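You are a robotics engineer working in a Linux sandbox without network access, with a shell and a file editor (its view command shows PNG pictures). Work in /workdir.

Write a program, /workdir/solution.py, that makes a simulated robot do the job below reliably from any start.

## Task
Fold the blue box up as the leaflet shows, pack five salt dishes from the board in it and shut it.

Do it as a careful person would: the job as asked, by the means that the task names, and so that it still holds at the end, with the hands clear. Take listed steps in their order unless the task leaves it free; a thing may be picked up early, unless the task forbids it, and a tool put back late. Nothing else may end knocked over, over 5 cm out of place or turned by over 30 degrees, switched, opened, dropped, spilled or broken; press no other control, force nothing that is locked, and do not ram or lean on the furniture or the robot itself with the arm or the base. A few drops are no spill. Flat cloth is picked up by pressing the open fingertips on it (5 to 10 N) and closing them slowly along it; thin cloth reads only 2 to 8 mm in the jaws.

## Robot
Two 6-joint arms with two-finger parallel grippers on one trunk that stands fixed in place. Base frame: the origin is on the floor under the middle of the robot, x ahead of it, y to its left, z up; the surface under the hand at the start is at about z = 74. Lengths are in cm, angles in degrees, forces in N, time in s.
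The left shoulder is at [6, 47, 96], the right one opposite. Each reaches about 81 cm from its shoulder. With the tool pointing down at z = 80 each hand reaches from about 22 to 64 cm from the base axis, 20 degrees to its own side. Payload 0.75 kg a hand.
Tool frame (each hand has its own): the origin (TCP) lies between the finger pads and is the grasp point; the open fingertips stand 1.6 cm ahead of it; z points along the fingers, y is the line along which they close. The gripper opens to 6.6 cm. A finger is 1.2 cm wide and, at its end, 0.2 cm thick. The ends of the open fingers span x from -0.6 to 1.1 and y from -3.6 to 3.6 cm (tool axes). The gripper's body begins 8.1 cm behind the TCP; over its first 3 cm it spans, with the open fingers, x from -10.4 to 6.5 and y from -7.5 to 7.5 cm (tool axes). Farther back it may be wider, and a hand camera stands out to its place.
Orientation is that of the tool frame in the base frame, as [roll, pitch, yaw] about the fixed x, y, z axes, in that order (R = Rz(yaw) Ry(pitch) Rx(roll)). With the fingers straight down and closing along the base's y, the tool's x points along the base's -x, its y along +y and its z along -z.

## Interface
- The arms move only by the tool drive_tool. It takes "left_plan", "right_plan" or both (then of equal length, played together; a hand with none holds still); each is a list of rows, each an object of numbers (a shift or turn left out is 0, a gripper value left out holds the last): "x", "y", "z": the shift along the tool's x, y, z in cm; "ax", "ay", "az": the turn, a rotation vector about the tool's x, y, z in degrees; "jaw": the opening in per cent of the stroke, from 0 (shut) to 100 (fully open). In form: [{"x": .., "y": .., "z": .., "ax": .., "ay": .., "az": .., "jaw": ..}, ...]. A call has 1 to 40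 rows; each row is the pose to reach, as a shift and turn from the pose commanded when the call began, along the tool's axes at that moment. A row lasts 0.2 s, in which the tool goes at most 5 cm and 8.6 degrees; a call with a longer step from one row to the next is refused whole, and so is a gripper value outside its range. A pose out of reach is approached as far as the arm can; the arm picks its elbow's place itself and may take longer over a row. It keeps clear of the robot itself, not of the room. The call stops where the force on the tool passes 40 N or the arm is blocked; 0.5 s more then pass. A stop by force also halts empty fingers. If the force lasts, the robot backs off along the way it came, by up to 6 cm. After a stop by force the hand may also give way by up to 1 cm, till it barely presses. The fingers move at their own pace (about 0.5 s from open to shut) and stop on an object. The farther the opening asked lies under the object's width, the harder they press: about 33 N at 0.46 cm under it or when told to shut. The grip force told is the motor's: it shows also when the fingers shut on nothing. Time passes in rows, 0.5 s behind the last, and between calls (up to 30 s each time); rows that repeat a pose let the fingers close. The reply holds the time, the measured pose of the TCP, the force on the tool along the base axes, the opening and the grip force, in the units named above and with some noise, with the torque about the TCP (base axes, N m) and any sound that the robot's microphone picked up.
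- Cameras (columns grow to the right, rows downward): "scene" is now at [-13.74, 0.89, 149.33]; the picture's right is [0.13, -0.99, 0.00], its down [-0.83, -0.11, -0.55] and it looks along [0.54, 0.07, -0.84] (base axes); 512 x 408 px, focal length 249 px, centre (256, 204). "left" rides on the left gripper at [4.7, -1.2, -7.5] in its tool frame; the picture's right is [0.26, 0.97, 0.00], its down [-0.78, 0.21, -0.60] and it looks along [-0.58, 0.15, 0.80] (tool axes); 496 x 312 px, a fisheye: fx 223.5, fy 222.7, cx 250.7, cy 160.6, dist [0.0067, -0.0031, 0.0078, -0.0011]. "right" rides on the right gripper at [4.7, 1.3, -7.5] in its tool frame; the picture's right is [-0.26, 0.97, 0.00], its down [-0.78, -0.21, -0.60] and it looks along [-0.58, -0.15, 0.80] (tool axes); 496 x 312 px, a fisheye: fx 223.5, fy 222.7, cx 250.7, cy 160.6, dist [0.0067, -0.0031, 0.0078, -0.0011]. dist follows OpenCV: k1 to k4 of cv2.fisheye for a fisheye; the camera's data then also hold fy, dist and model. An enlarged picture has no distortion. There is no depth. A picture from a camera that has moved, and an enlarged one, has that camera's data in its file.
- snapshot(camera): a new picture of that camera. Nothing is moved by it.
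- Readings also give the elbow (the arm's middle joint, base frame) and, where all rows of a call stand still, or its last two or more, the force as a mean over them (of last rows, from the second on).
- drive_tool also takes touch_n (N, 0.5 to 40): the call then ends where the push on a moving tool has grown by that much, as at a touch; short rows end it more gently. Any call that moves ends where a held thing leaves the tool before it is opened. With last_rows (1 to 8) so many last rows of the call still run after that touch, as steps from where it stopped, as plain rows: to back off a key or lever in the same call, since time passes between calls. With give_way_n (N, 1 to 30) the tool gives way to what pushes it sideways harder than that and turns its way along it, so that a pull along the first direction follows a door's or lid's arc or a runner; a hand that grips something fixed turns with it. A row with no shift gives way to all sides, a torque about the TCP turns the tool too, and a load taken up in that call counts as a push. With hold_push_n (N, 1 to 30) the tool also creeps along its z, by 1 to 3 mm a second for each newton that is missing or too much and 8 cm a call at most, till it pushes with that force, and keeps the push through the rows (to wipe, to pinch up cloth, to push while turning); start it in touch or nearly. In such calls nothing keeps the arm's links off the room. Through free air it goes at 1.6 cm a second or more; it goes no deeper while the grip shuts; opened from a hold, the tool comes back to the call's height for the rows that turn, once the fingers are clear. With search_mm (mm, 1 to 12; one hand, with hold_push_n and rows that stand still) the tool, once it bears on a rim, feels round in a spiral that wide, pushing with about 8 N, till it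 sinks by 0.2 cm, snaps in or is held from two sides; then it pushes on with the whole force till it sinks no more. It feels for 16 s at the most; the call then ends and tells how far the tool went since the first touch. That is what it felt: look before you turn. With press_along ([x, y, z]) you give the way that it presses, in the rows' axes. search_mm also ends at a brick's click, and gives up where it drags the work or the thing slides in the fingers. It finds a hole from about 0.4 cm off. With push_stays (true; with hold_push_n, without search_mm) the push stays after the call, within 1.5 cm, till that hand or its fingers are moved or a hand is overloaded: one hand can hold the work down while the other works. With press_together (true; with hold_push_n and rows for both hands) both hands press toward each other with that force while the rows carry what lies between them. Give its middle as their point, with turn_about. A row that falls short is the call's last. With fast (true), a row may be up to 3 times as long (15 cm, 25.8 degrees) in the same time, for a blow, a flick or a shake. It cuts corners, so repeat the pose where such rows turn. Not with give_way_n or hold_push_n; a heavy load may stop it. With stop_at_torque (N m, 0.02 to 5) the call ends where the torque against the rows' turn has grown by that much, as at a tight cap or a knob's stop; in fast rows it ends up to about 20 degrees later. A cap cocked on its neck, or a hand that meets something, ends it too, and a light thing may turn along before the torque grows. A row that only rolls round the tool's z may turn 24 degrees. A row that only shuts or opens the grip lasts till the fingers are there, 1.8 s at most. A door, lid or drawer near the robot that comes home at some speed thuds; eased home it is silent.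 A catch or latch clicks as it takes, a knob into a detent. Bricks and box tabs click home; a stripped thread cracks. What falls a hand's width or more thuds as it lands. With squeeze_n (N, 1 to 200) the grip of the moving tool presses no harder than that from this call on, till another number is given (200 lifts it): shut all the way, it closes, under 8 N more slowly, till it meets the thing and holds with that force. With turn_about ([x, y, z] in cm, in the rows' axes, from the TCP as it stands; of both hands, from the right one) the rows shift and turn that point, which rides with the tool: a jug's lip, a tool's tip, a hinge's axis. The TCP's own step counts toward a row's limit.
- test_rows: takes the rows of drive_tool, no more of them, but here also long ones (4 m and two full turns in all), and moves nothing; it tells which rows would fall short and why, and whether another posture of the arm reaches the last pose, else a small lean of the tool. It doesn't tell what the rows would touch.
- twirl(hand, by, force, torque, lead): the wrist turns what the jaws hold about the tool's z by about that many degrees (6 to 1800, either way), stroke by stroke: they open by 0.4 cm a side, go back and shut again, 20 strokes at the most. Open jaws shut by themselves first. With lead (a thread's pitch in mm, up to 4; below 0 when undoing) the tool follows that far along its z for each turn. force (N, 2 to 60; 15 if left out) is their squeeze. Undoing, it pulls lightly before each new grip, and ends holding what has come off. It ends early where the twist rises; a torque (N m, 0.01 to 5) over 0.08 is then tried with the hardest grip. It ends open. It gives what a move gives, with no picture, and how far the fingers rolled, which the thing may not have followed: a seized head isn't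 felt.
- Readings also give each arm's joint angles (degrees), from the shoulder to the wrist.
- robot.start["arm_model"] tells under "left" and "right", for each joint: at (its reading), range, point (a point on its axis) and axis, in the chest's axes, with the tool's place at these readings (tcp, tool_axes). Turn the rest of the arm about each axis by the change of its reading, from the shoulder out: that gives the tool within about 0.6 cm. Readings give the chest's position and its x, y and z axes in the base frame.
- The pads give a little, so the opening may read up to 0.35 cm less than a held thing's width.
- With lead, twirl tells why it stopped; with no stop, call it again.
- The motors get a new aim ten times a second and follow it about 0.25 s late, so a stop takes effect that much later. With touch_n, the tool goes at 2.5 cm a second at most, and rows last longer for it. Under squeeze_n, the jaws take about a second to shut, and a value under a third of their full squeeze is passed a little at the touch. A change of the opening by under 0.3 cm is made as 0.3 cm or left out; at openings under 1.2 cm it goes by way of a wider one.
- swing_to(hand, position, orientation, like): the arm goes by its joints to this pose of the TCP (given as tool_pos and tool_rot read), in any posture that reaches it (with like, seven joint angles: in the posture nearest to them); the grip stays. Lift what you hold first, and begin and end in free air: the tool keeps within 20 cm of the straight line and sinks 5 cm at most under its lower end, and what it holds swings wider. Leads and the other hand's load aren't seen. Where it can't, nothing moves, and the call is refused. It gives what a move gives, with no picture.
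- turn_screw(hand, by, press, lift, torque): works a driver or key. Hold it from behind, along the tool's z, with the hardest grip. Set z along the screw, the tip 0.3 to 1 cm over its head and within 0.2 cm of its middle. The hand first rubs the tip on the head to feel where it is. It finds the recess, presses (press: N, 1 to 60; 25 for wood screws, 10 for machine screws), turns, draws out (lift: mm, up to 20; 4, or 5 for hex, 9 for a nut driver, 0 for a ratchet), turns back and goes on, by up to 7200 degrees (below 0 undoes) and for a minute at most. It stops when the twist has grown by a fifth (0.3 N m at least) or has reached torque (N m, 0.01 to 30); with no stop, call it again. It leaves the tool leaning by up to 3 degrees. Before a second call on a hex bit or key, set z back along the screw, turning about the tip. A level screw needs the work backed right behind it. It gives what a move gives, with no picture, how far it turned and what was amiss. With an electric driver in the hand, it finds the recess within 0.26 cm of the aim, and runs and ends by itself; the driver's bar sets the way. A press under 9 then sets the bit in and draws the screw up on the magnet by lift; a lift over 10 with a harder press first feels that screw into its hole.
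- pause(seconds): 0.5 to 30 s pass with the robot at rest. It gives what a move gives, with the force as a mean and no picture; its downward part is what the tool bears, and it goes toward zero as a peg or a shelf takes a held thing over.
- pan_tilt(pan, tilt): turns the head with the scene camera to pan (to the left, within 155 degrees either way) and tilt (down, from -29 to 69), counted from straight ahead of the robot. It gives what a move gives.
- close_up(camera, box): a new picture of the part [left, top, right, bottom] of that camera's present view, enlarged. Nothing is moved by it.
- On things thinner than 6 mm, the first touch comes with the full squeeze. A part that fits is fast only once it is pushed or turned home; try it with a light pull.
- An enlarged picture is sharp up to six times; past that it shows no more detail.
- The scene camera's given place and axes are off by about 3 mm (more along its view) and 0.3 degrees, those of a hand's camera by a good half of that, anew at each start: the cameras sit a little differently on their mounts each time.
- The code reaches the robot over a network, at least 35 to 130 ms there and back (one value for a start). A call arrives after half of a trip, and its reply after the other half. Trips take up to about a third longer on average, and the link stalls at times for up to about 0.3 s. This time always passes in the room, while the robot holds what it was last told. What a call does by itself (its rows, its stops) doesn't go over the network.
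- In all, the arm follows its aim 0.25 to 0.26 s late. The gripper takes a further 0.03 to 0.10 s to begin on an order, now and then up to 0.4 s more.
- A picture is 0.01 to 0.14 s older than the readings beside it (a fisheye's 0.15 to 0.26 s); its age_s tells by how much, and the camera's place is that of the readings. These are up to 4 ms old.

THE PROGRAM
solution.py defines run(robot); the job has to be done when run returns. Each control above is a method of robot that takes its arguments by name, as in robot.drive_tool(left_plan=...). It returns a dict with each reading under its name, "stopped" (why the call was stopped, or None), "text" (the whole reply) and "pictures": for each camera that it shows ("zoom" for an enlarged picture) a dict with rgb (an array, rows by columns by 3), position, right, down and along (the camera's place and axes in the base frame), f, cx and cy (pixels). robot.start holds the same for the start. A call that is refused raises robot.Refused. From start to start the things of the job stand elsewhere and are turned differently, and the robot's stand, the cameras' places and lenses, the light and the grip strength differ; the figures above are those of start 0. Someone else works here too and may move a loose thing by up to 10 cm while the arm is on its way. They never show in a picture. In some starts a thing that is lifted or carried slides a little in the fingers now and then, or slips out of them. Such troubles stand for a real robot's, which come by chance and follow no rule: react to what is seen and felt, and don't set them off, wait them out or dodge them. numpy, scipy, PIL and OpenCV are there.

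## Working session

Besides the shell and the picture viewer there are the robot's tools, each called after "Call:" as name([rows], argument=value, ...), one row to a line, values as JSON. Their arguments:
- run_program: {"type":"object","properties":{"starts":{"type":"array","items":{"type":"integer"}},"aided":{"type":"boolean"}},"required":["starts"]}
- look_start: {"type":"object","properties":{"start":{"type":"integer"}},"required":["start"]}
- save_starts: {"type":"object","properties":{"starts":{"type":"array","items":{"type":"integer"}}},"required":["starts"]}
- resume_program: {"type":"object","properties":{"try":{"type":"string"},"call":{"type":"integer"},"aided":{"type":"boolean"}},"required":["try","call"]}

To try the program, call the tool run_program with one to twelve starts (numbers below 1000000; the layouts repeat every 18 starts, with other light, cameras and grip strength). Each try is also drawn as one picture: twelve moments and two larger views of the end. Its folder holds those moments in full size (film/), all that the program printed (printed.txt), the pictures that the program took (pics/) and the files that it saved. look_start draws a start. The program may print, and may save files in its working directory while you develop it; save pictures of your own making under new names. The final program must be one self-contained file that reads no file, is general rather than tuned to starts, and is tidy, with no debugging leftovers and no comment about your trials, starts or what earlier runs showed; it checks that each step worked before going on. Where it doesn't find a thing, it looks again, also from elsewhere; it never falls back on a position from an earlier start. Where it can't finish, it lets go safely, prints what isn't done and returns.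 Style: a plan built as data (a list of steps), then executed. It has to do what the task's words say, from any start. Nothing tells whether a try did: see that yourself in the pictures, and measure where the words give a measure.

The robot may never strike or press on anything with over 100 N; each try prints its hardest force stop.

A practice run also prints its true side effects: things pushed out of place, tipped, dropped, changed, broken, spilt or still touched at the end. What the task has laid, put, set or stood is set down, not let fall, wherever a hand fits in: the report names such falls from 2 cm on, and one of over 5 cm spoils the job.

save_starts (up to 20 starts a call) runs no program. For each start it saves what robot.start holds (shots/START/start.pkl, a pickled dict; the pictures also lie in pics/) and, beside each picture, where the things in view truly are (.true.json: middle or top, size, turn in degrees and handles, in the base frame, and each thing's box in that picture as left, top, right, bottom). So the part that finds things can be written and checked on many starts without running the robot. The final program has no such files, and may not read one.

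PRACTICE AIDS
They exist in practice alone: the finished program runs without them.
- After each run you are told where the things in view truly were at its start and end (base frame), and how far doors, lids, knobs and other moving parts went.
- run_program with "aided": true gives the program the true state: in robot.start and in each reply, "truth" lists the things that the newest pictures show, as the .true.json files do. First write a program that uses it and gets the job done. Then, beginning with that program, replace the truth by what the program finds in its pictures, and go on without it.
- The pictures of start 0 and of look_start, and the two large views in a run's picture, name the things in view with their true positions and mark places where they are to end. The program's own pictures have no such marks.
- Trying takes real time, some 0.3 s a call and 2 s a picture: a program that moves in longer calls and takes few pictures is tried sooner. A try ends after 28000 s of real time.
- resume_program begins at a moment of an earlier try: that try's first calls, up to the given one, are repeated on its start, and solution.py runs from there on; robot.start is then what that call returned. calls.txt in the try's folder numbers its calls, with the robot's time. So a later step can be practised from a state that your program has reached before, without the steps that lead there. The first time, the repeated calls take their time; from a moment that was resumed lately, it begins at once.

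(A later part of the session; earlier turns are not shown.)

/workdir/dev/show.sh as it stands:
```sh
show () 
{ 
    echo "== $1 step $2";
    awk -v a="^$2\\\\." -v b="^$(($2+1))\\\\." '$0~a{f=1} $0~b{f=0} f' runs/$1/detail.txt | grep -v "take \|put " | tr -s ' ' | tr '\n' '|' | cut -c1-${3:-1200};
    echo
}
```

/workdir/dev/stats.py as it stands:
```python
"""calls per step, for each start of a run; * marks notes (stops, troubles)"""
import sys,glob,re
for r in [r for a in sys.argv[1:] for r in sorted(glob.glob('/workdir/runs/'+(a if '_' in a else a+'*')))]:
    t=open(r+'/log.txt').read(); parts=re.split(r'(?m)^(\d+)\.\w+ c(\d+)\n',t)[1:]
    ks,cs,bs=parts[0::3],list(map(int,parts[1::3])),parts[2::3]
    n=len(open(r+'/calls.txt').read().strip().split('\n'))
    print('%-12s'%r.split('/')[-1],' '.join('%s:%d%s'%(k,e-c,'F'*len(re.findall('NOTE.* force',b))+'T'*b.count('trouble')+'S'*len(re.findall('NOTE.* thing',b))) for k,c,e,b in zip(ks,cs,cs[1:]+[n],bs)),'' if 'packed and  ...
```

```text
truly, at the start (base frame, cm): blue box middle [32.9, -14.2, 74.1], turned -103.0 degrees; salt dish middle [33.7, 20.9, 76.4], turned -93.0 degrees; blue box inside top [33.1, -14.3, 74.3], turned -103.0 degrees; salt dish middle [41.7, 20.5, 76.4], turned -93.0 degrees; salt dish middle [45.3, 12.7, 76.4], turned -93.0 degrees; salt dish middle [37.3, 13.1, 76.4], turned -93.0 degrees; salt dish middle [49.7, 20.0, 76.4], turned -93.0 degrees; board middle [41.5, 16.7, 74.6], turned -93.0 degrees; orange t-shirt middle [56.4, 48.2, 77.2], its own corners (two of the hem, then the upper outer ends) [[55.9, 56.1, 74.1], [56.9, 48.9, 74.1], [46.6, 43.2, 74.1], [64.1, 53.7, 74.1]], the middle of its top edge [54.2, 39.8, 74.5], 21% lying open; blue box left side middle [36.3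, 0.5, 74.1], turned to 0.0 degrees (shut 90.0, open 0.0); blue box back wall middle [40.9, -16.0, 74.1], turned to -0.0 degrees (shut 90.0, open 0.0); blue box front wall middle [25.0, -12.4, 74.1], turned to -0.0 degrees (shut 90.0, open 0.0); blue box left back ear middle [44.1, -1.3, 74.1], turned to 0.0 degrees (shut 90.0, open 0.0); blue box left front ear middle [28.2, 2.3, 74.1], turned to 0.0 degrees (shut 90.0, open 0.0); blue box wall top middle [22.8, -11.9, 74.1], turned to -0.0 degrees (shut 90.0, open 0.0); blue box inner wall middle [20.6, -11.4, 74.1], turned to 0.0 degrees (shut 90.0, open 0.0)
truly, at the end (base frame, cm): blue box middle [34.3, -20.5, 74.1], turned -95.0 degrees; salt dish middle [33.7, 20.9, 76.4], turned -93.0 degrees; blue box inside top [34.4, -20.5, 74.3], turned -95.0 degrees; salt dish middle [41.7, 20.5, 76.4], turned -93.0 degrees; salt dish middle [45.3, 12.7, 76.4], turned -93.0 degrees; salt dish middle [37.3, 13.1, 76.4], turned -93.0 degrees; salt dish middle [49.7, 20.0, 76.4], turned -93.0 degrees; blue box right side middle [33.0, -33.7, 76.1], turned to 88.7 degrees (shut 90.0, open 0.0); blue box right back ear middle [39.1, -32.0, 76.1], turned to 87.6 degrees (shut 90.0, open 0.0); orange t-shirt middle [56.4, 48.2, 77.2], its own corners (two of the hem, then the upper outer ends) [[55.9, 56.1, 74.1], [56.9, 48.9, 74.1], [46.6, 43.2, 74.1], [64.1, 53.7, 74.1]], the middle of its top edge [54.2, 39.8, 74.5], 21% lying open; blue box right lid wing middle [48.9, -36.1, 74.2], turned to 0.1 degrees (shut 90.0, open 0.0); blue box right front ear middle [27.4, -30.7, 76.1], turned to 89.3 degrees (shut 90.0, open 0.0); blue box back wall middle [42.4, -21.3, 74.1], turned to 0.0 degrees (shut 90.0, open 0.0); blue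 box lid middle [49.9, -22.0, 74.2], turned to 0.0 degrees (shut 90.0, open 0.0); blue box front wall middle [26.2, -19.8, 74.2], turned to 0.1 degrees (shut 90.0, open 0.0); board middle [41.5, 16.7, 74.6], turned -93.0 degrees
truly, parts that move: blue box left side turns from 90 (shut) to 0 (open) degrees: 0 at the start, 0 to 158.1 on the way, 91.1 at the end; blue box back wall turns from 90 (shut) to 0 (open) degrees: -0 at the start, -0.1 to 11.1 on the way, 0 at the end; blue box front wall turns from 90 (shut) to 0 (open) degrees: -0 at the start, -0 to 0.3 on the way, 0.1 at the end; blue box left back ear turns from 90 (shut) to 0 (open) degrees: 0 at the start, -70.7 to 0.9 on the way, -38.3 at the end; blue box left front ear turns from 90 (shut) to 0 (open) degrees: 0 at the start, -70.8 to 34.3 on the way, 14.4 at the end; blue box wall top turns from 90 (shut) to 0 (open) degrees: -0 at the start, -0 to -0 on the way, -0 at the end; blue box inner wall turns from 90 (shut) to 0 (open) degrees: 0 at the start, 0 to 0 on the way, -0 at the end; blue box right back ear turns from 90 (shut) to 0 (open) degrees: 0 at the start, -78.9 to 148.4 on the way, 87.6 at the end

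start 73: the program ran to its end; ended at 1248 s after 578 calls; force stops 2, the hardest at 40 N; side effects: none; picture: runs/118_start73/film.png
truly, at the start (base frame, cm): blue box middle [31.0, -17.6, 74.1], turned -81.0 degrees; salt dish middle [49.5, 17.0, 76.4], turned -90.0 degrees; blue box inside top [31.2, -17.5, 74.3], turned -81.0 degrees; salt dish middle [37.5, 9.4, 76.4], turned -90.0 degrees; salt dish middle [45.5, 9.4, 76.4], turned -90.0 degrees; salt dish middle [41.5, 17.0, 76.4], turned -90.0 degrees; salt dish middle [33.5, 17.0, 76.4], turned -90.0 degrees; blue box left back ear middle [36.7, -1.4, 74.1], turned to 0.0 degrees (shut 90.0, open 0.0); blue box left side middle [28.7, -2.6, 74.1], turned to 0.0 degrees (shut 90.0, open 0.0); blue box back wall middle [39.0, -16.3, 74.1], turned to -0.0 degrees (shut 90.0, open 0.0); board middle [41.5, 13.2, 74.6], turned -90.0 degrees; blue box left lid wing middle [44.7, -1.2, 74.1], turned to 0.0 degrees (shut 90.0, open 0.0); blue box lid middle [46.6, -15.2, 74.1], turned to -0.0 degrees (shut 90.0, open 0.0); blue box left front ear middle [20.6, -3.9, 74.1], turned to 0.0 degrees (shut 90.0, open 0.0); blue box front wall middle [23.0, -18.8, 74.1], turned to -0.0 degrees (shut 90.0, open 0.0); blue box wall top middle [20.7, -19.2, 74.1], turned to -0.0 degrees (shut 90.0, open 0.0)
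truly, at the end (base frame, cm): blue box inside top [34.7, -13.3, 74.3], turned -180.0 degrees; orange t-shirt middle [56.4, 43.2, 77.2], its own corners (two of the hem, then the upper outer ends) [[55.9, 51.1, 74.1], [56.8, 43.9, 74.1], [46.6, 38.3, 74.1], [64.1, 48.7, 74.1]], the middle of its top edge [54.2, 34.8, 74.5], 21% lying open; blue box back wall middle [34.8, -19.4, 76.1], turned to 86.8 degrees (shut 90.0, open 0.0); blue box lid middle [34.7, -13.8, 78.0], turned to 94.0 degrees (shut 90.0, open 0.0); board middle [41.5, 13.2, 74.6], turned -90.0 degrees; blue box right lid wing middle [22.1, -13.7, 76.5], turned to 91.7 degrees (shut 90.0, open 0.0); blue box left side middle [47.8, -13.0, 76.1], turned to 91.6 degrees (shut 90.0, open 0.0); blue box right side middle [21.6, -13.2, 76.1], turned to 91.7 degrees (shut 90.0, open 0.0); blue box lid flap middle [34.7, -8.1, 76.3], turned to 85.3 degrees (shut 90.0, open 0.0); blue box wall top middle [34.7, -7.3, 78.1], turned to 88.4 degrees (shut 90.0, open 0.0); blue box inner wall middle [34.7, -7.7, 76.2], turned to 90.6 degrees (shut 90.0, open 0.0); blue box front wall middle [34.7, -6.9, 76.1], turned to 89.2 degrees (shut 90.0, open 0.0)
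truly, parts that move: blue box left back ear turns from 90 (shut) to 0 (open) degrees: 0 at the start, -76.9 to 146.1 on the way, 89.4 at the end; blue box left side turns from 90 (shut) to 0 (open) degrees: 0 at the start, 0 to 159.9 on the way, 91.6 at the end; blue box back wall turns from 90 (shut) to 0 (open) degrees: -0 at the start, -0.4 to 90.6 on the way, 86.8 at the end; blue box left lid wing turns from 90 (shut) to 0 (open) degrees: 0 at the start, -1.2 to 154.5 on the way, 91.3 at the end; blue box lid turns from 90 (shut) to 0 (open) degrees: -0 at the start, -0.1 to 94 on the way, 94 at the end; blue box left front ear turns from 90 (shut) to 0 (open) degrees: 0 at the start, -76.9 to 146.2 on the way, 89.5 at the end; blue box front wall turns from 90 (shut) to 0 (open) degrees: -0 at the start, -0.1 to 90.9 on the way, 89.2 at the end; blue box wall top turns from 90 (shut) to 0 (open) degrees: -0 at the start, -0 to 99 on the way, 88.4 at the end

start 74: the program ran to its end; ended at 1322 s after 621 calls; force stops 1, the hardest at 40 N; side effects: none; picture: runs/118_start74/film.png
truly, at the start (base frame, cm): blue box middle [36.1, -12.8, 74.1], turned -76.0 degrees; salt dish middle [43.6, 13.5, 76.4], turned -92.0 degrees; blue box inside top [36.2, -12.7, 74.3], turned -76.0 degrees; salt dish middle [39.9, 21.3, 76.4], turned -92.0 degrees; salt dish middle [47.9, 21.0, 76.4], turned -92.0 degrees; salt dish middle [55.9, 20.7, 76.4], turned -92.0 degrees; salt dish middle [51.6, 13.2, 76.4], turned -92.0 degrees; board middle [47.7, 17.2, 74.6], turned -92.0 degrees; blue box front wall middle [28.2, -14.8, 74.1], turned to -0.0 degrees (shut 90.0, open 0.0); blue box back wall middle [43.9, -10.8, 74.1], turned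 to -0.0 degrees (shut 90.0, open 0.0); blue box left side middle [32.4, 1.9, 74.1], turned to 0.0 degrees (shut 90.0, open 0.0); blue box wall top middle [26.0, -15.3, 74.1], turned to -0.0 degrees (shut 90.0, open 0.0); blue box inner wall middle [23.8, -15.9, 74.1], turned to 0.0 degrees (shut 90.0, open 0.0); blue box left front ear middle [24.4, -0.2, 74.1], turned to 0.0 degrees (shut 90.0, open 0.0); blue box left back ear middle [40.2, 3.8, 74.1], turned to 0.0 degrees (shut 90.0, open 0.0); blue box lid middle [51.3, -8.9, 74.1], turned to -0.0 degrees (shut 90.0, open 0.0)
truly, at the end (base frame, cm): blue box middle [36.1, -14.7, 74.1], turned -177.0 degrees; blue box inside top [36.1, -14.9, 74.3], turned -177.0 degrees; orange t-shirt middle [61.4, 48.2, 77.2], its own corners (two of the hem, then the upper outer ends) [[60.9, 56.1, 74.1], [61.8, 48.9, 74.1], [51.6, 43.3, 74.1], [69.1, 53.7, 74.1]], the middle of its top edge [59.2, 39.8, 74.5], 21% lying open; blue box back wall middle [36.4, -21.0, 76.1], turned to 86.9 degrees (shut 90.0, open 0.0); blue box lid middle [36.1, -15.4, 77.8], turned to 95.3 degrees (shut 90.0, open 0.0); blue box right lid wing middle [23.4, -15.8, 76.4], turned to 90.6 degrees (shut 90.0, open 0.0); blue box right side middle [23.0, -15.3, 76.1], turned to 91.7 degrees (shut 90.0, open 0.0); board middle [47.7, 17.2, 74.6], turned -92.0 degrees; blue box left side middle [49.2, -14.1, 76.1], turned to 90.1 degrees (shut 90.0, open 0.0); blue box lid flap middle [35.9, -9.7, 76.1], turned to 84.1 degrees (shut 90.0, open 0.0); blue box wall top middle [35.8, -8.9, 78.1], turned to 87.5 degrees (shut 90.0, open 0.0); blue box inner wall middle [35.8, -9.3, 76.2], turned to 91.5 degrees (shut 90.0, open 0.0); blue box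 front wall middle [35.8, -8.6, 76.1], turned to 89.2 degrees (shut 90.0, open 0.0)
truly, parts that move: blue box front wall turns from 90 (shut) to 0 (open) degrees: -0 at the start, -0.1 to 90.9 on the way, 89.2 at the end; blue box back wall turns from 90 (shut) to 0 (open) degrees: -0 at the start, -0.6 to 90.7 on the way, 86.9 at the end; blue box left side turns from 90 (shut) to 0 (open) degrees: 0 at the start, -0.1 to 153.8 on the way, 90.1 at the end; blue box wall top turns from 90 (shut) to 0 (open) degrees: -0 at the start, -0 to 98.9 on the way, 87.5 at the end; blue box inner wall turns from 90 (shut) to 0 (open) degrees: 0 at the start, -0.2 to 110 on the way, 91.5 at the end; blue box left front ear turns from 90 (shut) to 0 (open) degrees: 0 at the start, -57.1 to 148 on the way, 89.5 at the end; blue box left back ear turns from 90 (shut) to 0 (open) degrees: 0 at the start, -57 to 146.6 on the way, 89.3 at the end; blue box lid turns from 90 (shut) to 0 (open) degrees: -0 at the start, -0.5 to 95.7 on the way, 95.3 at the end
```

```bash
cd /workdir && python3 dev/stats.py 118 2>&1 | tail -40; source dev/show.sh; show 118_start70 8 3500; show 118_start88 8 3500
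```

```text
118_start54  1:38 2:12 3:31 4:20F 5:20 6:20 7:27 8:32 9:31 10:32 11:17 12:26 13:15 14:20 15:29 16:21 17:19 18:24 19:20 20:20 21:20 22:20 23:99FTT 
118_start55  1:28 2:12 3:20 4:21F 5:20 6:20 7:27 8:21 9:31 10:32 11:17 12:27 13:15 14:21 15:29 16:21 17:19 18:31 19:19 20:19 21:20 22:20 23:35 
118_start59  1:29 2:11 3:32 4:19F 5:20 6:19 7:28 8:34 9:30 10:32 11:16 12:27 13:15 14:20 15:29 16:21 17:20 18:33 19:39 20:20 21:20 22:20 23:36 
118_start70  1:41 2:12 3:22 4:19F 5:20 6:20 7:15 8:18T FAIL
118_start71  1:29 2:12 3:32 4:18 5:20 6:20 7:27 8:21 9:31 10:33 11:17 12:25 13:15 14:20 15:29 16:31 17:19 18:52 19:39 20:20 21:20 22:20 23:35 
118_start72  1:38 2:12 3:31 4:19F 5:19 6:20 7:28 8:20 9:31 10:33 11:17 12:27 13:15 14:20 15:29 16:21 17:19 18:24 19:20 20:20 21:34T 22:20 23:35 
118_start73  1:41 2:12 3:22 4:23FF 5:20 6:19 7:27 8:21 9:31 10:31 11:17 12:27 13:15 14:20 15:29 16:21 17:19 18:23 19:20 20:20 21:20 22:19 23:33 
118_start74  1:29 2:12 3:31 4:19F 5:20 6:20 7:28 8:32 9:31 10:33 11:17 12:27 13:15 14:20 15:29 16:21 17:20 18:33 19:39 20:20 21:20 22:20 23:37 
118_start76  0:8 1:28 2:11 3:32 4:20F 5:20 6:19 7:27 8:21 9:31 10:33 11:16 12:27 13:15 14:21 15:94TTTT 16:21 17:18 18:32 19:39 20:20 21:19 22:19 23:71FFFFT 24:13 
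118_start82  0:9 1:43F 2:11 3:32 4:18 5:19 6:14 7:34 8:21 9:31 10:33 11:17 12:28 13:15 14:20 15:29 16:21 17:19 18:32 19:20 20:20 21:20 22:20 23:33 24:13 
118_start85  1:29 2:11 3:32 4:19F 5:20 6:20 7:27 8:21 9:31 10:33 11:17 12:26 13:15 14:20 15:29 16:21 17:19 18:51 19:40 20:40 21:20 22:20 23:36 
118_start88  1:28 2:12 3:22 4:18 5:20 6:20 7:34 8:17T FAIL
== 118_start70 step 8
8.fold_ear c197| right ear 1.5 [152, 0, 0]| left holder 0.8 [6.6, [17.0, 12.5], 0, 42]| [206] lw=-0| NOTE 210 right hand out of reach, approached as far as the arm can: r| trouble the right hand cannot reach its way| NOTE 211 right hand out of reach, approached as far as the arm can: r|Could not turn the left front ear in: the right hand cannot reach its way.|Not done: turn the left front ear in; turn the left back ear in; start the front wall's crease; raise the front wall; roll the inner wall into its slots; start the back wall's crease; raise the back wall; fold the lid's right wing; fold the lid's left wing; fold the lid's flap; pack dish 1; pack dish 2; pack dish 3; pack dish 4; pack dish 5; shut the lid|cpu 20 of 29|

== 118_start88 step 8
8.fold_ear c202| right ear 1.5 [152, 0, 0]| left holder 0.7 [6.6, [17.0, 12.5], 0, 42]| NOTE 214 right hand out of reach, approached as far as the arm can: r| trouble the right hand cannot reach its way| NOTE 215 right hand out of reach, approached as far as the arm can: r|Could not turn the left front ear in: the right hand cannot reach its way.| NOTE 216 right hand out of reach, approached as far as the arm can: r|Not done: turn the left front ear in; turn the left back ear in; start the front wall's crease; raise the front wall; roll the inner wall into its slots; start the back wall's crease; raise the back wall; fold the lid's right wing; fold the lid's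 left wing; fold the lid's flap; pack dish 1; pack dish 2; pack dish 3; pack dish 4; pack dish 5; shut the lid|cpu 20 of 31|
```

```bash
cd /workdir && cat src/g_folds.py
```

```text
FLAP = ("front", "top", "inner")
WING_GRIP = 15.15
# x and z of the fingertip on the inner wall, and the hand's bank: to lever the tabs along, and to stroke them down
LEVERING = ((-4.1, 0.5, 22), (-4.4, 0.55, 30), (-4.75, 0.65, 37), (-5.1, 0.8, 40), (-5.5, 1.0, 41))
ROCKING = ((-5.4, 1.9, 2), (-5.45, 1.1, 32))


def settled(held):
    """The angle to which a crease springs back after it was held for some seconds."""
    return 0.635 * held - 7


class Folder(Surveyor):
    """The folds of the leaflet."""

    def floor_spots(self, side, xs, nearest):
        """Places on the floor for a holding hand, from `nearest` back toward its own side."""
        s = SIGN[side]
        return [(x, y) for y in np.arange(nearest, 9.1 * s, 1.5 * s) for x in xs]

    def drag(self, poses):
        """Slide the flat blank to a new place under two fingertips, which cannot turn it."""
        def slide(heading, lean):
            press = self.pressing(3.0, 0, heading, lean, 0, STROKE, [self.box], ("floor",))
            hold = inverse(self.box.pose) @ press.work[0].pose
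            ways = [Way(pose @ hold, STROKE, box=Box(pose, self.box.angles)) for pose in poses]
            return press._replace(work=ways, leave=[self.above(ways[-1])])

        self.park("left")
        stroke = slide(*self.choose("right", slide, product((0, 30, 60, -30), (0, 12, 24))))
        self.press("right", stroke, 8.0)
        pulls = 3.0 * unit(np.diff(np.array(poses)[:, :3, 3], axis=0)) - 8.0 * Z_AXIS
        self.go("right", [way._replace(force=pull) for way, pull in zip(stroke.work[1:], pulls)], speed=4, mode=PRESSING)
        self.holding["right"], self.box = None, stroke.work[-1].box
        self.go("right", stroke.leave, mode=PRESSING)

    def side_grip(self, x, lean):
        """The frame, in the box's axes, of fingers on both faces of the right side wall."""
        return inverse(self.box.pose) @ self.box.frames()["right side"] @ frame(
            rot((90, 0, 0)) @ hand(0, lean), (x, -HALF_Y - 1.2, CARD / 2))

    def carry(self, poses):
        """Take the box by a standing wall and slide it to a new place."""
        rolled = self.box.angles["inner"] > 70

        def slide(along, lean):
            grip = frame(hand(90, lean), (0.3 - HALF_X, along, 1.4)) if rolled else self.side_grip(along, lean)

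            def way(pose, gap=0.0, back=0.0):
                return Way(pose @ grip @ frame(p=(0, 0, -back)), gap, box=Box(pose, self.box.angles))

            over, off = way(self.box.pose, 2.8, 3.8), way(poses[-1], 2.8, 3.8)
            return Stroke([self.above(over, 8), over, way(self.box.pose, 2.8)],
                          [way(pose) for pose in poses],
                          [way(poses[-1], 2.8), off, self.above(off, 8)],
                          FLAP + ("right front ear",) if rolled else ("right side", "floor"))

        self.park("left")
        variants = product((-3, -7, 2), (5, 15, -5)) if rolled else product((0, 2), (0, -12, 12))
        self.perform("right", slide, self.choose("right", slide, variants), 0.5)
        self.box = Box(poses[-1], self.box.angles)

    def peel_side(self):
        """Slide a fingertip along the table against the right side's edge, and lift the edge by friction."""
        name = "right side"

        def edge(bank, x, lean, level=0.05):
            R = self.box.hand(0, lean, bank)

            def way(angle, off, up=0.0, push=0.0, down=0.0):
                box = self.box.folded({name: angle})
                panel = box.frames()[name]
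                point = apply(panel, (x, -SIDE_TOP - off, level)) + up * Z_AXIS
                return Way(frame(R, point + R[:, 1] * STROKE / 2), STROKE, push * panel[:3, 1] - down * Z_AXIS, box)

            return Stroke([self.above(way(0, 0.5)), way(0, 0.5, 0.7)],
                          [way(0, 0.5), way(0, 0.5, down=5), way(0, 0.5, down=1.5), way(0, 0, down=1.5),
                           way(0, -0.05, push=4, down=1.5), way(3, -0.08, push=4.5), way(7, -0.08, push=7)]
                          + [way(angle, -0.1, push=8) for angle in range(14, 43, 7)],
                          [way(42, 0), way(42, 1.3), self.above(way(42, 1.3), 5)],
                          (name, "right front ear", "right back ear"))

        variant = self.choose("right", edge, product((10, 13), (0, 3, -3), (0, -10, 10)))
        self.hold_for("right", edge(*variant), self.floor_spots("left", (0,), -1.0))
        stroke = self.begin("right", edge, variant)
        landed = self.go("right", stroke.work[:2], speed=2, mode=PRESSING)[2]
        stroke = edge(*variant, 0.06 + np.clip(landed, -0.25, 0.3))
        self.go("right", stroke.work[2:5], speed=1, mode=PRESSING)
        self.go("right", stroke.work[5:], speed=1.3, mode=PRESSING)
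        self.wait(3)
        self.check("right")
        self.go("right", stroke.leave, speed=5, mode=PRESSING)

    def fold_side(self, side, peak=171, wait=8):
        """Bend a side wall well past where it is to stand, since it springs back."""
        s, name = SIGN[side], side + " side"

        def overbend(out, bank, heading, x, gap=2.4):
            R, start = self.box.hand(heading, 0, -s * bank), self.box.angles[name]

            def way(angle, off=0.0):
                return self.finger_way(self.box.folded({name: angle}), name, (x, s * (HALF_Y + 3.0)), R, s, gap, off)

            first = way(start, 0.4)
            first = first._replace(pose=shifted(first.pose, out * s * self.box.pose[:3, 1]))
            back = [way(angle) for angle in np.linspace(peak, 0.58 * peak, 6)[1:]] + [way(0.5 * peak, 0.8)]
            return Stroke([self.above(first), first],
                          [way(start, 0.3)] + [way(t) for t in np.r_[start + 5:min(peak, 120):9, 120:peak:2, peak]],
                          back + [self.above(back[-1])], (name, side + " front ear", side + " back ear"))

        variant = self.choose(side, overbend, product((1.5, 1.05), (30, 24, 36), (0, -12, 12), (0, -3, 3)))
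        self.hold_for(side, overbend(*variant), self.floor_spots(OTHER[side], (0,), 1.0 * s))
        self.perform(side, overbend, variant, wait)

    def fold_ear(self, side, end):
        """Pinch an ear from above and swing it in by the wrist, well past square."""
        s, e, name = SIGN[side], {"front": -1, "back": 1}[end], f"{side} {end} ear"
        hold = {"left front ear": ([(17, 12.5), (15, 12.5)], ("lid", "left wing")),
                "left back ear": ([(-11, 8), (-8.5, 8)], FLAP)}.get(name, [self.floor_spots("left", (0,), 3.0)])

        def ear(peak, lean, heading):
            start, wall = self.box.angles[name], self.box.angles[side + " side"]
            spot, turn = (e * (EAR_X + 2.8), s * (HALF_Y + 2.0), CARD / 2), rot((-90 * s, 0, 0)) @ hand(heading, lean)

            def way(angle, gap=0.0):
                share = np.interp(angle - max(start, 0), (0, 30), (0, 1)) * (gap == 0)
                box = self.box.folded({name: angle, side + " side": wall + share * (90.5 - wall)})
                panel = box.frames()[name]
                return Way(frame(panel[:3, :3] @ turn, apply(panel, spot)), gap, -3.0 * share * Z_AXIS, box)

            around, done = way(start, 3.0), way(settled(peak), 2.0)
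            return Stroke([self.above(around, 7.5), self.above(around, 4.8), around],
                          [way(t) for t in np.r_[start:peak:7, peak]],
                          [way(t) for t in np.linspace(peak, settled(peak), 7)[1:]] + [done, self.above(done, 7.5)],
                          (name, side + " side"))

        peaks = (152, 144) if self.box.angles[name] > 40 else (152, 144, 125, 100)
        variant = self.choose("right", ear, product(peaks, (0, -12, 12), (0, 180)), enough=0.65)
        self.hold_for("right", ear(*variant), *hold)
        self.perform("right", ear, variant, 7)

    def pin_for(self, stroke, name, spots):
        """The left hand's shut fingertips hold a panel on the table, close to its crease."""
        other = arm_cloud(self.arms["right"], all_ways(stroke))
        boxes = [way.box for way in stroke.work[::-3]]

        def pin(spot, turn, lean, bank):
            heading = self.bearing("left", self.box.at(*spot, 0)) + turn
            return self.pressing(*spot, heading, lean, bank, 0.0, boxes, (name, "floor"))

        variant = self.choose("left", pin, product(spots, (0, -25, 25, -50), (12, 24, 36), (0, 12, -12)), other)
        self.press("left", pin(*variant), 16.0)

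    def crease_by_lever(self, name):
        """Start a crease of the floor: the left hand pins the panel, the right one lifts the floor by the right side."""
        x, share, pins = {"left side": (2.5, 1.0, [(x, HALF_Y + 1.2) for x in (2, 0, 4)]),
                          "front": (2.8, 0.6, [(-HALF_X - 1.2, y) for y in (1, 4, 6, 9, 11)])}[name]

        def lever(angle, lean):
            grip = self.side_grip(x, -lean)

            def way(tip, gap=0.0):
                box = self.box.tipped(name, tip)
                R = (self.box.tipped(name, share * tip).pose @ grip)[:3, :3]
                return Way(frame(R, box.at(*grip[:3, 3])), gap, box=box)

            around = way(0, 2.5)
            over = around._replace(pose=around.pose @ frame(p=(0, 0, -3.8)))
            return Stroke([self.above(over, 9), over, around], [way(t) for t in np.linspace(0, angle, 9)],
                          [around, over, self.above(over, 9)], ("right side", "floor"))

        variant = self.choose("right", lever, product((50, 44), (15, 5, -5, 25) if share < 1 else (0, -12, 12)))
        self.pin_for(lever(*variant), name, pins)
        stroke = self.begin("right", lever, variant, speed=6)
        self.pinch("right", stroke.work[0])
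        self.go("right", stroke.work[1:], speed=6, mode=LOADED)
        self.wait(6)
        self.check("right")
        self.go("right", stroke.work[:3:-1], speed=10, mode=LOADED)
        self.let_go("left")
        self.go("right", stroke.work[3::-1], speed=8, mode=LOADED)
        self.go("right", stroke.leave, mode=PRESSING)

    def lifting(self, wall, name, spot, reach, gives, R, touched):
        """A finger goes under a flap from the right and pushes a wall up against the ears."""
        start = self.box.angles[wall]

        def way(t, off=0.0):
            box = self.box.folded({wall: start + t * (90 - start)})
            box = box.folded({flap: box.angles[flap] + t * give for flap, give in gives.items()})
            return self.finger_way(box, name, spot, R, -1, off=off)

        def beside(way):
            return way._replace(pose=shifted(way.pose, -(spot[1] + reach + 1.3) * self.box.pose[:3, 1]))

        first, back = way(0, 0.3), [way(t) for t in (0.85, 0.7, 0.55)] + [way(0.4, 0.3)]
        return Stroke([self.above(beside(first), 9), beside(first)], [first] + [way(t) for t in np.linspace(0.08, 1, 10)],
                      back + [beside(back[-1]), self.above(beside(back[-1]), 11)], touched)

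    def raise_front(self):
        def under_flap(x, heading, bank, lean):
            return self.lifting("front", "inner", (x, -11.3), 12.6, {"top": 7, "inner": 5},
                                self.box.hand(heading, lean, bank), FLAP)

        variant = self.choose("right", under_flap, [(x, heading, *tilt) for x, heading, tilt in product(
            (-12.4, -11.5), (10, 25, 40), ((30, 0), (30, -12), (40, -12), (40, -24)))])
        self.hold_for("right", under_flap(*variant), self.floor_spots("left", (4.5, 2.5, 0.5), 3.0), ("back",))
        self.perform("right", under_flap, variant, 5)

    def straddling(self, pose, spare, box):
        """From a frame with shut fingers inside the front wall, the way with the other finger `spare` before it."""
        local = inverse(box.pose) @ pose
        wall = apply(inverse(local), [(-HALF_X - CARD / 2, local[1, 3], z) for z in (min(WALL, local[2, 3]), WALL + 0.2)])
        gap = (wall[:, 1] + 0.096 * np.minimum(wall[:, 2], 0)).max() + spare
        return Way(pose @ frame(p=(0, gap / 2, 0)), gap, box=box)

    def roll_front(self):
        """One finger rolls the inner wall over the ears until its tabs meet the floor. A pinch that leans over
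        more and more levers them along to their slots, and rocking the pinch strokes them down until they click."""
        def roll(turn, y, lean):
            front, top, inner = [self.box.angles[name] for name in FLAP]
            curled = front + top + inner > 120
            top, inner = (0.58 * (top + inner), 0.42 * (top + inner)) if curled else (top, inner)
            shapes = [(front, top, inner, 0, 2.9), (90, top + 6, inner + 4, -18, 3.2),
                      (91, max(45, top + 8), max(8, inner + 6), -18 - 6 * curled, 2.7), (90, 85, max(15, inner + 12), -3, 2.8),
                      (89, 97, max(35, inner + 12), 12, 3.2), (89, 97, 54, 20, 3.7)]

            def way(t):
                *angles, bank, along = [np.interp(t, range(len(shapes)), values) for values in zip(*shapes)]
                box = self.box.folded(dict(zip(FLAP, angles)))
                R = box.hand(np.interp(t, (2.5, 4), (102, 90)), lean, bank)
                pose = self.finger_way(box, "inner", (-TOP_END - along, y), R, -1, 0.0).pose
                if t < 3 and not curled:
                    gap = np.interp(t, (0.5, 2.25), (0, way(3).gap))
                    return Way(pose @ frame(p=(0, gap / 2, 0)), gap, box=box)
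                return self.straddling(pose, np.interp(t, (3.5, 5), (-0.6 if curled else 0.7, 0.4)), box)

            def raising(t, off=0.0):
                box = self.box.folded(dict(zip(FLAP, (front + t * (88 - front), top, inner))))
                return self.finger_way(box, "front", (-HALF_X - 3.2, y), box.hand(102, lean, -8 - 18 * t), 1, STROKE, off)

            def rolled(x, z, bank, spare=0.0):
                box = self.box.folded(dict(zip(FLAP, (90, 80, 100))))
                return self.straddling(frame(box.hand(90, lean, bank), box.at(x, y, z)), spare, box)

            if curled:
                first, lead = raising(0, 0.8), [raising(t, -0.6 * t) for t in np.linspace(0, 1, 5)]
                lead += [way(t) for t in np.linspace(2, 2.75, 4)]
            else:
                edge, crease = apply(inverse(self.box.pose) @ self.box.frames()["inner"], [(-INNER_END, y, 0), (-TOP_END, y, 0)])
                before = self.box.at(min(edge[0], crease[0]) - 1.5, y, edge[2] - 1.4)
                first = Way(frame(self.box.hand(90, lean, 10), before), 0.0, box=self.box)
                lead = [way(t) for t in np.linspace(0.25, 2.75, 11)]
            opened = rolled(-4.6, 1.8, 3, 0.8)
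            return flipped(Stroke([self.above(first, 11), first],
                                  lead + [way(t) for t in np.linspace(3, 5, 9)] + [rolled(*place) for place in LEVERING + ROCKING],
                                  [rolled(-5.2, 1.5, 32, 0.3), opened, self.above(opened, 10)], FLAP + ("right front ear",)), turn)

        variant = self.choose("right", roll, product((180, 0), (-7.0,), (-12, -5, -20, 5)), enough=0.8)
        self.hold_for("right", roll(*variant), self.floor_spots("left", (6.3, 4.5), 3.0), ("back", "lid"), 20.0)
        stroke = self.begin("right", roll, variant)
        *rolling, low = stroke.work[:-len(LEVERING + ROCKING)]
        pinches = stroke.work[-len(LEVERING + ROCKING):]
        self.heard, self.box = "", self.box.folded(dict(zip(FLAP, (52, 48, 20))))
        self.go("right", rolling, speed=4, mode=LOADED, settle=1)
        self.go("right", [low._replace(force=-4 * Z_AXIS)], speed=2, mode=PRESSING)
        self.check("right")
        for way in pinches[:len(LEVERING)]:
            self.go("right", [Way(way.pose, 0.0, -3 * Z_AXIS)], speed=3, mode=PRESSING, dwell=3)
            self.check("right")
        at_slots = self.arms["right"].gap < pinches[len(LEVERING) - 1].gap + 0.4
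        for way in pinches[len(LEVERING):] * 3:
            if at_slots and "click" not in self.heard:
                self.go("right", [Way(way.pose, 0.0)], speed=1.5, mode=PRESSING, dwell=3)
                self.check("right")
        self.go("right", stroke.leave, speed=6, mode=PRESSING)
        if "click" not in self.heard:
            raise Blocked("the tabs do not click into their slots")

    def crease_back(self):
        """Start the back wall's crease: take the box by its front wall and tip it over that crease."""
        def tipping(angle, y, lean):
            def way(tip, gap=0.0):
                box = self.box.tipped("back", tip)
                return Way(box.pose @ frame(hand(90, lean, np.interp(tip, (0, 12), (0, 6))), (-HALF_X + 0.3, y, 1.2)),
                           gap, box=box)

            around = way(0, 3.0)
            return Stroke([self.above(around, 8), self.above(around, 5), around],
                          [way(t) for t in np.linspace(0, angle, 11)], [around, self.above(around, 8)],
                          FLAP + ("right front ear", "floor"))

        self.park("left")
        variant = self.choose("right", tipping, product((48, 42, 36), (-4, -8), (5, 15, -5)))
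        stroke = self.begin("right", tipping, variant, speed=6)
        self.pinch("right", stroke.work[0])
        self.go("right", stroke.work[1:], speed=6, mode=LOADED)
        self.wait(6)
        self.check("right")
        self.go("right", stroke.work[-2::-1], speed=8, mode=LOADED)
        self.go("right", stroke.leave, mode=PRESSING)

    def gripping(self, box, name, spot, slant=0.0, gap=0.0, down=0.0):
        """The fingers on both faces of a panel of the lid, pointing toward the back wall."""
        panel = box.frames()[name]
        return Way(frame(panel[:3, :3] @ rot_y(90) @ hand(90, 0, slant), apply(panel, (*spot, CARD / 2))),
                   gap, -down * Z_AXIS, box)

    def raise_back(self):
        """Pinch the lid's end and swing it up until the back wall meets the ears, then on over the box,
        so that afterwards the lid stands upright by itself."""
        back, lid, depth = self.box.angles["back"], self.box.angles["lid"], 5.3

        def swing(peak, tilt, y, turn):
            def way(back, lid, slant=0.0, spare=0.0):
                gap = max(0.0, depth * (sind(-slant) - 0.096 * cosd(slant))) + 2 * spare
                way = self.gripping(self.box.folded({"back": back, "lid": lid}), "lid", (TUCK_END - depth, y), slant, gap)
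                return way._replace(pose=way.pose @ frame(p=(0, spare - gap / 2, 0)))

            slant = min(0.0, back + lid + tilt - 90)
            around, done = way(back, lid, slant, 1.0), way(48, settled(peak), 0, 1.3)
            behind = around._replace(pose=shifted(around.pose, (depth + 1) * around.box.frames()["lid"][:3, 0]))
            return flipped(Stroke([self.above(behind, 12), behind, around],
                                  [way(angle, lid) for angle in np.linspace(back - slant, 90, 8)]
                                  + [way(90, angle, -5) for angle in np.linspace(lid + 6, peak, 9)],
                                  [way(90 - 42 * t, peak + t * (settled(peak) - peak)) for t in np.linspace(0.15, 1, 7)]
                                  + [done, self.above(done, 20)], ("lid", "tuck")), turn)

        self.park("left")
        variant = self.choose("right", swing, product((68, 62), (60, 50, 40), (-2, -6, 3), (0, 180)), enough=0.6)
        self.perform("right", swing, variant, 8, speed=5)

    def fold_wing(self, side):
        """Pinch a wing of the lid from above and swing it in by the wrist."""
        s, name = SIGN[side], side + " wing"

        def swing(tilt, turn, peak=164):
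            start, back = self.box.angles[name], self.box.angles["back"]

            def way(angle, gap=0.0):
                share = np.interp(angle - start, (0, 40), (0, 1))
                box = self.box.folded({name: angle, "back": back + 10 * share * (gap == 0), "tuck": min(0.0, 150 - 1.3 * angle)})
                way = self.gripping(box, name, (18.8, s * WING_GRIP), 0, gap)
                return way._replace(pose=way.pose @ frame(rot_y(s * np.interp(angle, (70, 125), (tilt, 30)))))

            def over(way, up, before=0.0):
                return way._replace(pose=shifted(way.pose, way.box.frames()["lid"][:3, :3] @ (up, 0, before)))

            around, done = way(start, 3.0), way(settled(peak), 2.0)
            return flipped(Stroke([over(around, 2.5, 5 * cosd(min(start, 90)) + 2), over(around, 2.5), around],
                                  [way(t) for t in np.r_[start:peak:7, peak]],
                                  [way(t) for t in np.linspace(peak, settled(peak), 7)[1:]] + [done, over(done, 2.5), over(done, 3, 4)],
                                  (name, "tuck", "lid")), turn)

        variant = self.choose("right", swing, product((30, 20, 10, 0), (90 - 90 * s, 90 + 90 * s)), enough=0.6)
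        self.lean_on_front(swing(*variant))
        self.perform("right", swing, variant, 8)

    def lean_on_front(self, stroke):
        """The left hand's shut fingers press on the top of the front wall."""
        other = arm_cloud(self.arms["right"], all_ways(stroke)[::2] + stroke.work[-1:])
        boxes = [way.box for way in stroke.work[::-4]]

        def rest(spin, y, lean, turn):
            heading = self.bearing("left", self.box.at(-HALF_X, y, 0)) + turn
            return flipped(self.pressing(-HALF_X + 0.4 + 0.5 * cosd(heading), y, heading, lean, 0, 0.0, boxes, FLAP,
                                         WALL + 0.15), spin)

        self.press("left", rest(*self.choose("left", rest, product((0, 90, -90), (0, -5, 5, -9, 9), (25, 40), (0, -25, 25)), other)), 12.0)

    def fold_tuck(self):
        """Pinch the lid's front flap and turn it inward, drawing the lid back to give the hand room."""
        def turning(shape, y, lean, turn):
            peak, low = shape
            back, lid, start = [self.box.angles[name] for name in ("back", "lid", "tuck")]

            def way(angle, share, gap=0.0, lead=0.0):
                share = 1 + share * (low / (back + lid) - 1)
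                box = self.box.folded({"back": share * back, "lid": share * lid, "tuck": angle})
                way = self.gripping(box, "tuck", (LID_END + 0.9, y), -lead, gap)
                return way._replace(pose=way.pose @ frame(rot_y(-lean)))

            around, done = way(start, 0, 2.6), way(settled(peak), 0.4, 2.2)
            over, off = [way._replace(pose=way.pose @ frame(p=(0, 0, -4))) for way in (around, done)]
            return flipped(Stroke([self.above(over, 21), over, around],
                                  [way(start + t * (peak - start), t ** 2, 0, 5 * (t > 0)) for t in np.linspace(0, 1, 14)],
                                  [way(peak + t * (settled(peak) - peak), 1 - 0.6 * t) for t in np.linspace(0, 1, 7)[1:]]
                                  + [done, off], ("tuck", "lid")), turn)

        variant = self.choose("right", turning, product(((115, 45), (115, 35), (115, 25), (105, 25)), (4, -4), (0, 15), (0, 180)))
        self.lean_on_front(turning(*variant))
        self.perform("right", turning, variant, 6, speed=6)

    def lid_way(self, back, lid, lean, turn, off=0.0):
        """One finger on the lid's outer face, the other behind the back wall as soon as it gets there."""
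        box = self.box.folded({"back": back, "lid": lid})
        spot = apply(inverse(box.pose) @ box.frames()["lid"], (BEND_X + 5.7, 0, -off))
        bank = min(58.0, np.degrees(np.arccos(np.clip((HALF_X + CARD / 2 - spot[0]) / STROKE, 0, 1))))
        R = hand(90, lean, bank)
        return Way(box.pose @ frame(R, spot - R[:, 1] * STROKE / 2) @ frame(rot_z(turn)), STROKE, box=box)

    def shut_lid(self):
        """The right hand brings the lid down and backs the hinge. The left one keeps the box from sliding
        and guides the flap in, whose spring then holds the lid."""
        def lowering(lean, turn):
            shapes = list(np.linspace((31, 30), (90, 42), 9)) + [(90, 60), (90, 70)]
            first = self.lid_way(*shapes[0], lean, turn, 1.2)
            behind = first._replace(pose=first.pose @ frame(p=(0, 0, -3)))
            work = [self.lid_way(*shape, lean, turn) for shape in shapes]
            return Stroke([self.above(behind, 8), behind, first], work, [], ("lid", "back"))

        variant = self.choose("right", lowering, product((0, 15, -15), (0, 180)))
        other = arm_cloud(self.arms["right"], all_ways(lowering(*variant))[::2])

        def guiding(heading, y, spin, lean):
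            def ways(*places):
                return [Way(frame(self.box.hand(heading, lean) @ rot_z(spin), self.box.at(x, y, z)), 0.0) for x, z in places]

            return Stroke(ways((-8.3, 7.5), (-7.6, 2.5), (-6.5, 2.5)),
                          ways((-8.3, 2.7), (-8.3, 6.9), (-6.9, 6.9), (-5.85, 6.5), (-5.15, 6.05), (-4.45, 5.9), (-4.7, 5.1)),
                          ways((-6.0, 5.3), (-7.6, 5.3), (-7.6, 2.5), (-6.5, 2.5)), ())

        def lower(lid, backing, most):
            """Press harder until the finger has come down as far as that angle takes it; tells what is missing."""
            way = self.lid_way(90, lid, *variant)
            inward = way.box.frames()["lid"][:3, 2]
            for _ in range(4):
                force = push[0] * inward - backing * self.box.pose[:3, 0]
                missing = -self.go("right", [way._replace(force=force)], speed=2, mode=PRESSING) @ inward
                if missing < 0.12 or push[0] >= most:
                    break
                push[0] = min(most, push[0] + 1 + 5 * missing)
            self.note("lower", lid, round(missing, 2), round(push[0], 1))
            self.check("right")
            return missing

        posture = self.choose("left", guiding, product((15, 25, 5, -10), (0, -4, -8), (-90, 90), (45, 52)), other)
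        guide = self.begin("left", guiding, posture, speed=5)
        work, sprung, push = self.begin("right", lowering, variant).work, self.box.angles, [2.0]
        work = [way._replace(force=-np.interp(way.box.angles["back"], (65, 90), (0, 5)) * self.box.pose[:3, 0]) for way in work]
        self.go("right", work[:6], speed=4, mode=LOADED)
        self.go("right", work[6:9], speed=3, mode=PRESSING)
        for backing in (3, 6, 1):
            lower(60, backing, 2)
            if lower(70, 1, 10) < 0.5:
                break
            push[0] = 2.0
            self.go("right", [self.lid_way(88, 36, *variant), work[8]], speed=3, mode=PRESSING)
        else:
            raise Blocked("the lid's wings do not pass the ears")
        self.box = work[-1].box
        self.look()
        guide = guiding(*posture)
        self.go("left", guide.work[:3], speed=4, settle=1)
        self.go("left", guide.work[3:6], speed=3, settle=1)
        self.check("left")
        lower(75, 0, 12)
        self.go("left", guide.work[6:], speed=2, mode=LOADED)
        self.check("left")
        lower(80, 0, 12)
        self.go("left", guide.leave, speed=4)
        if lower(85, 0, 14) < 0.4:
            lower(91, 0, 14)
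            self.wait(12)
        self.go("right", [self.above(self.lid_way(90, 90, *variant), 14)], speed=5, mode=PRESSING)
        self.go("left", guide.enter[::-1], mode=PRESSING)
        self.box = self.box.folded(dict(back=50, lid=46, tuck=sprung["tuck"]))
        self.wait(4)
```

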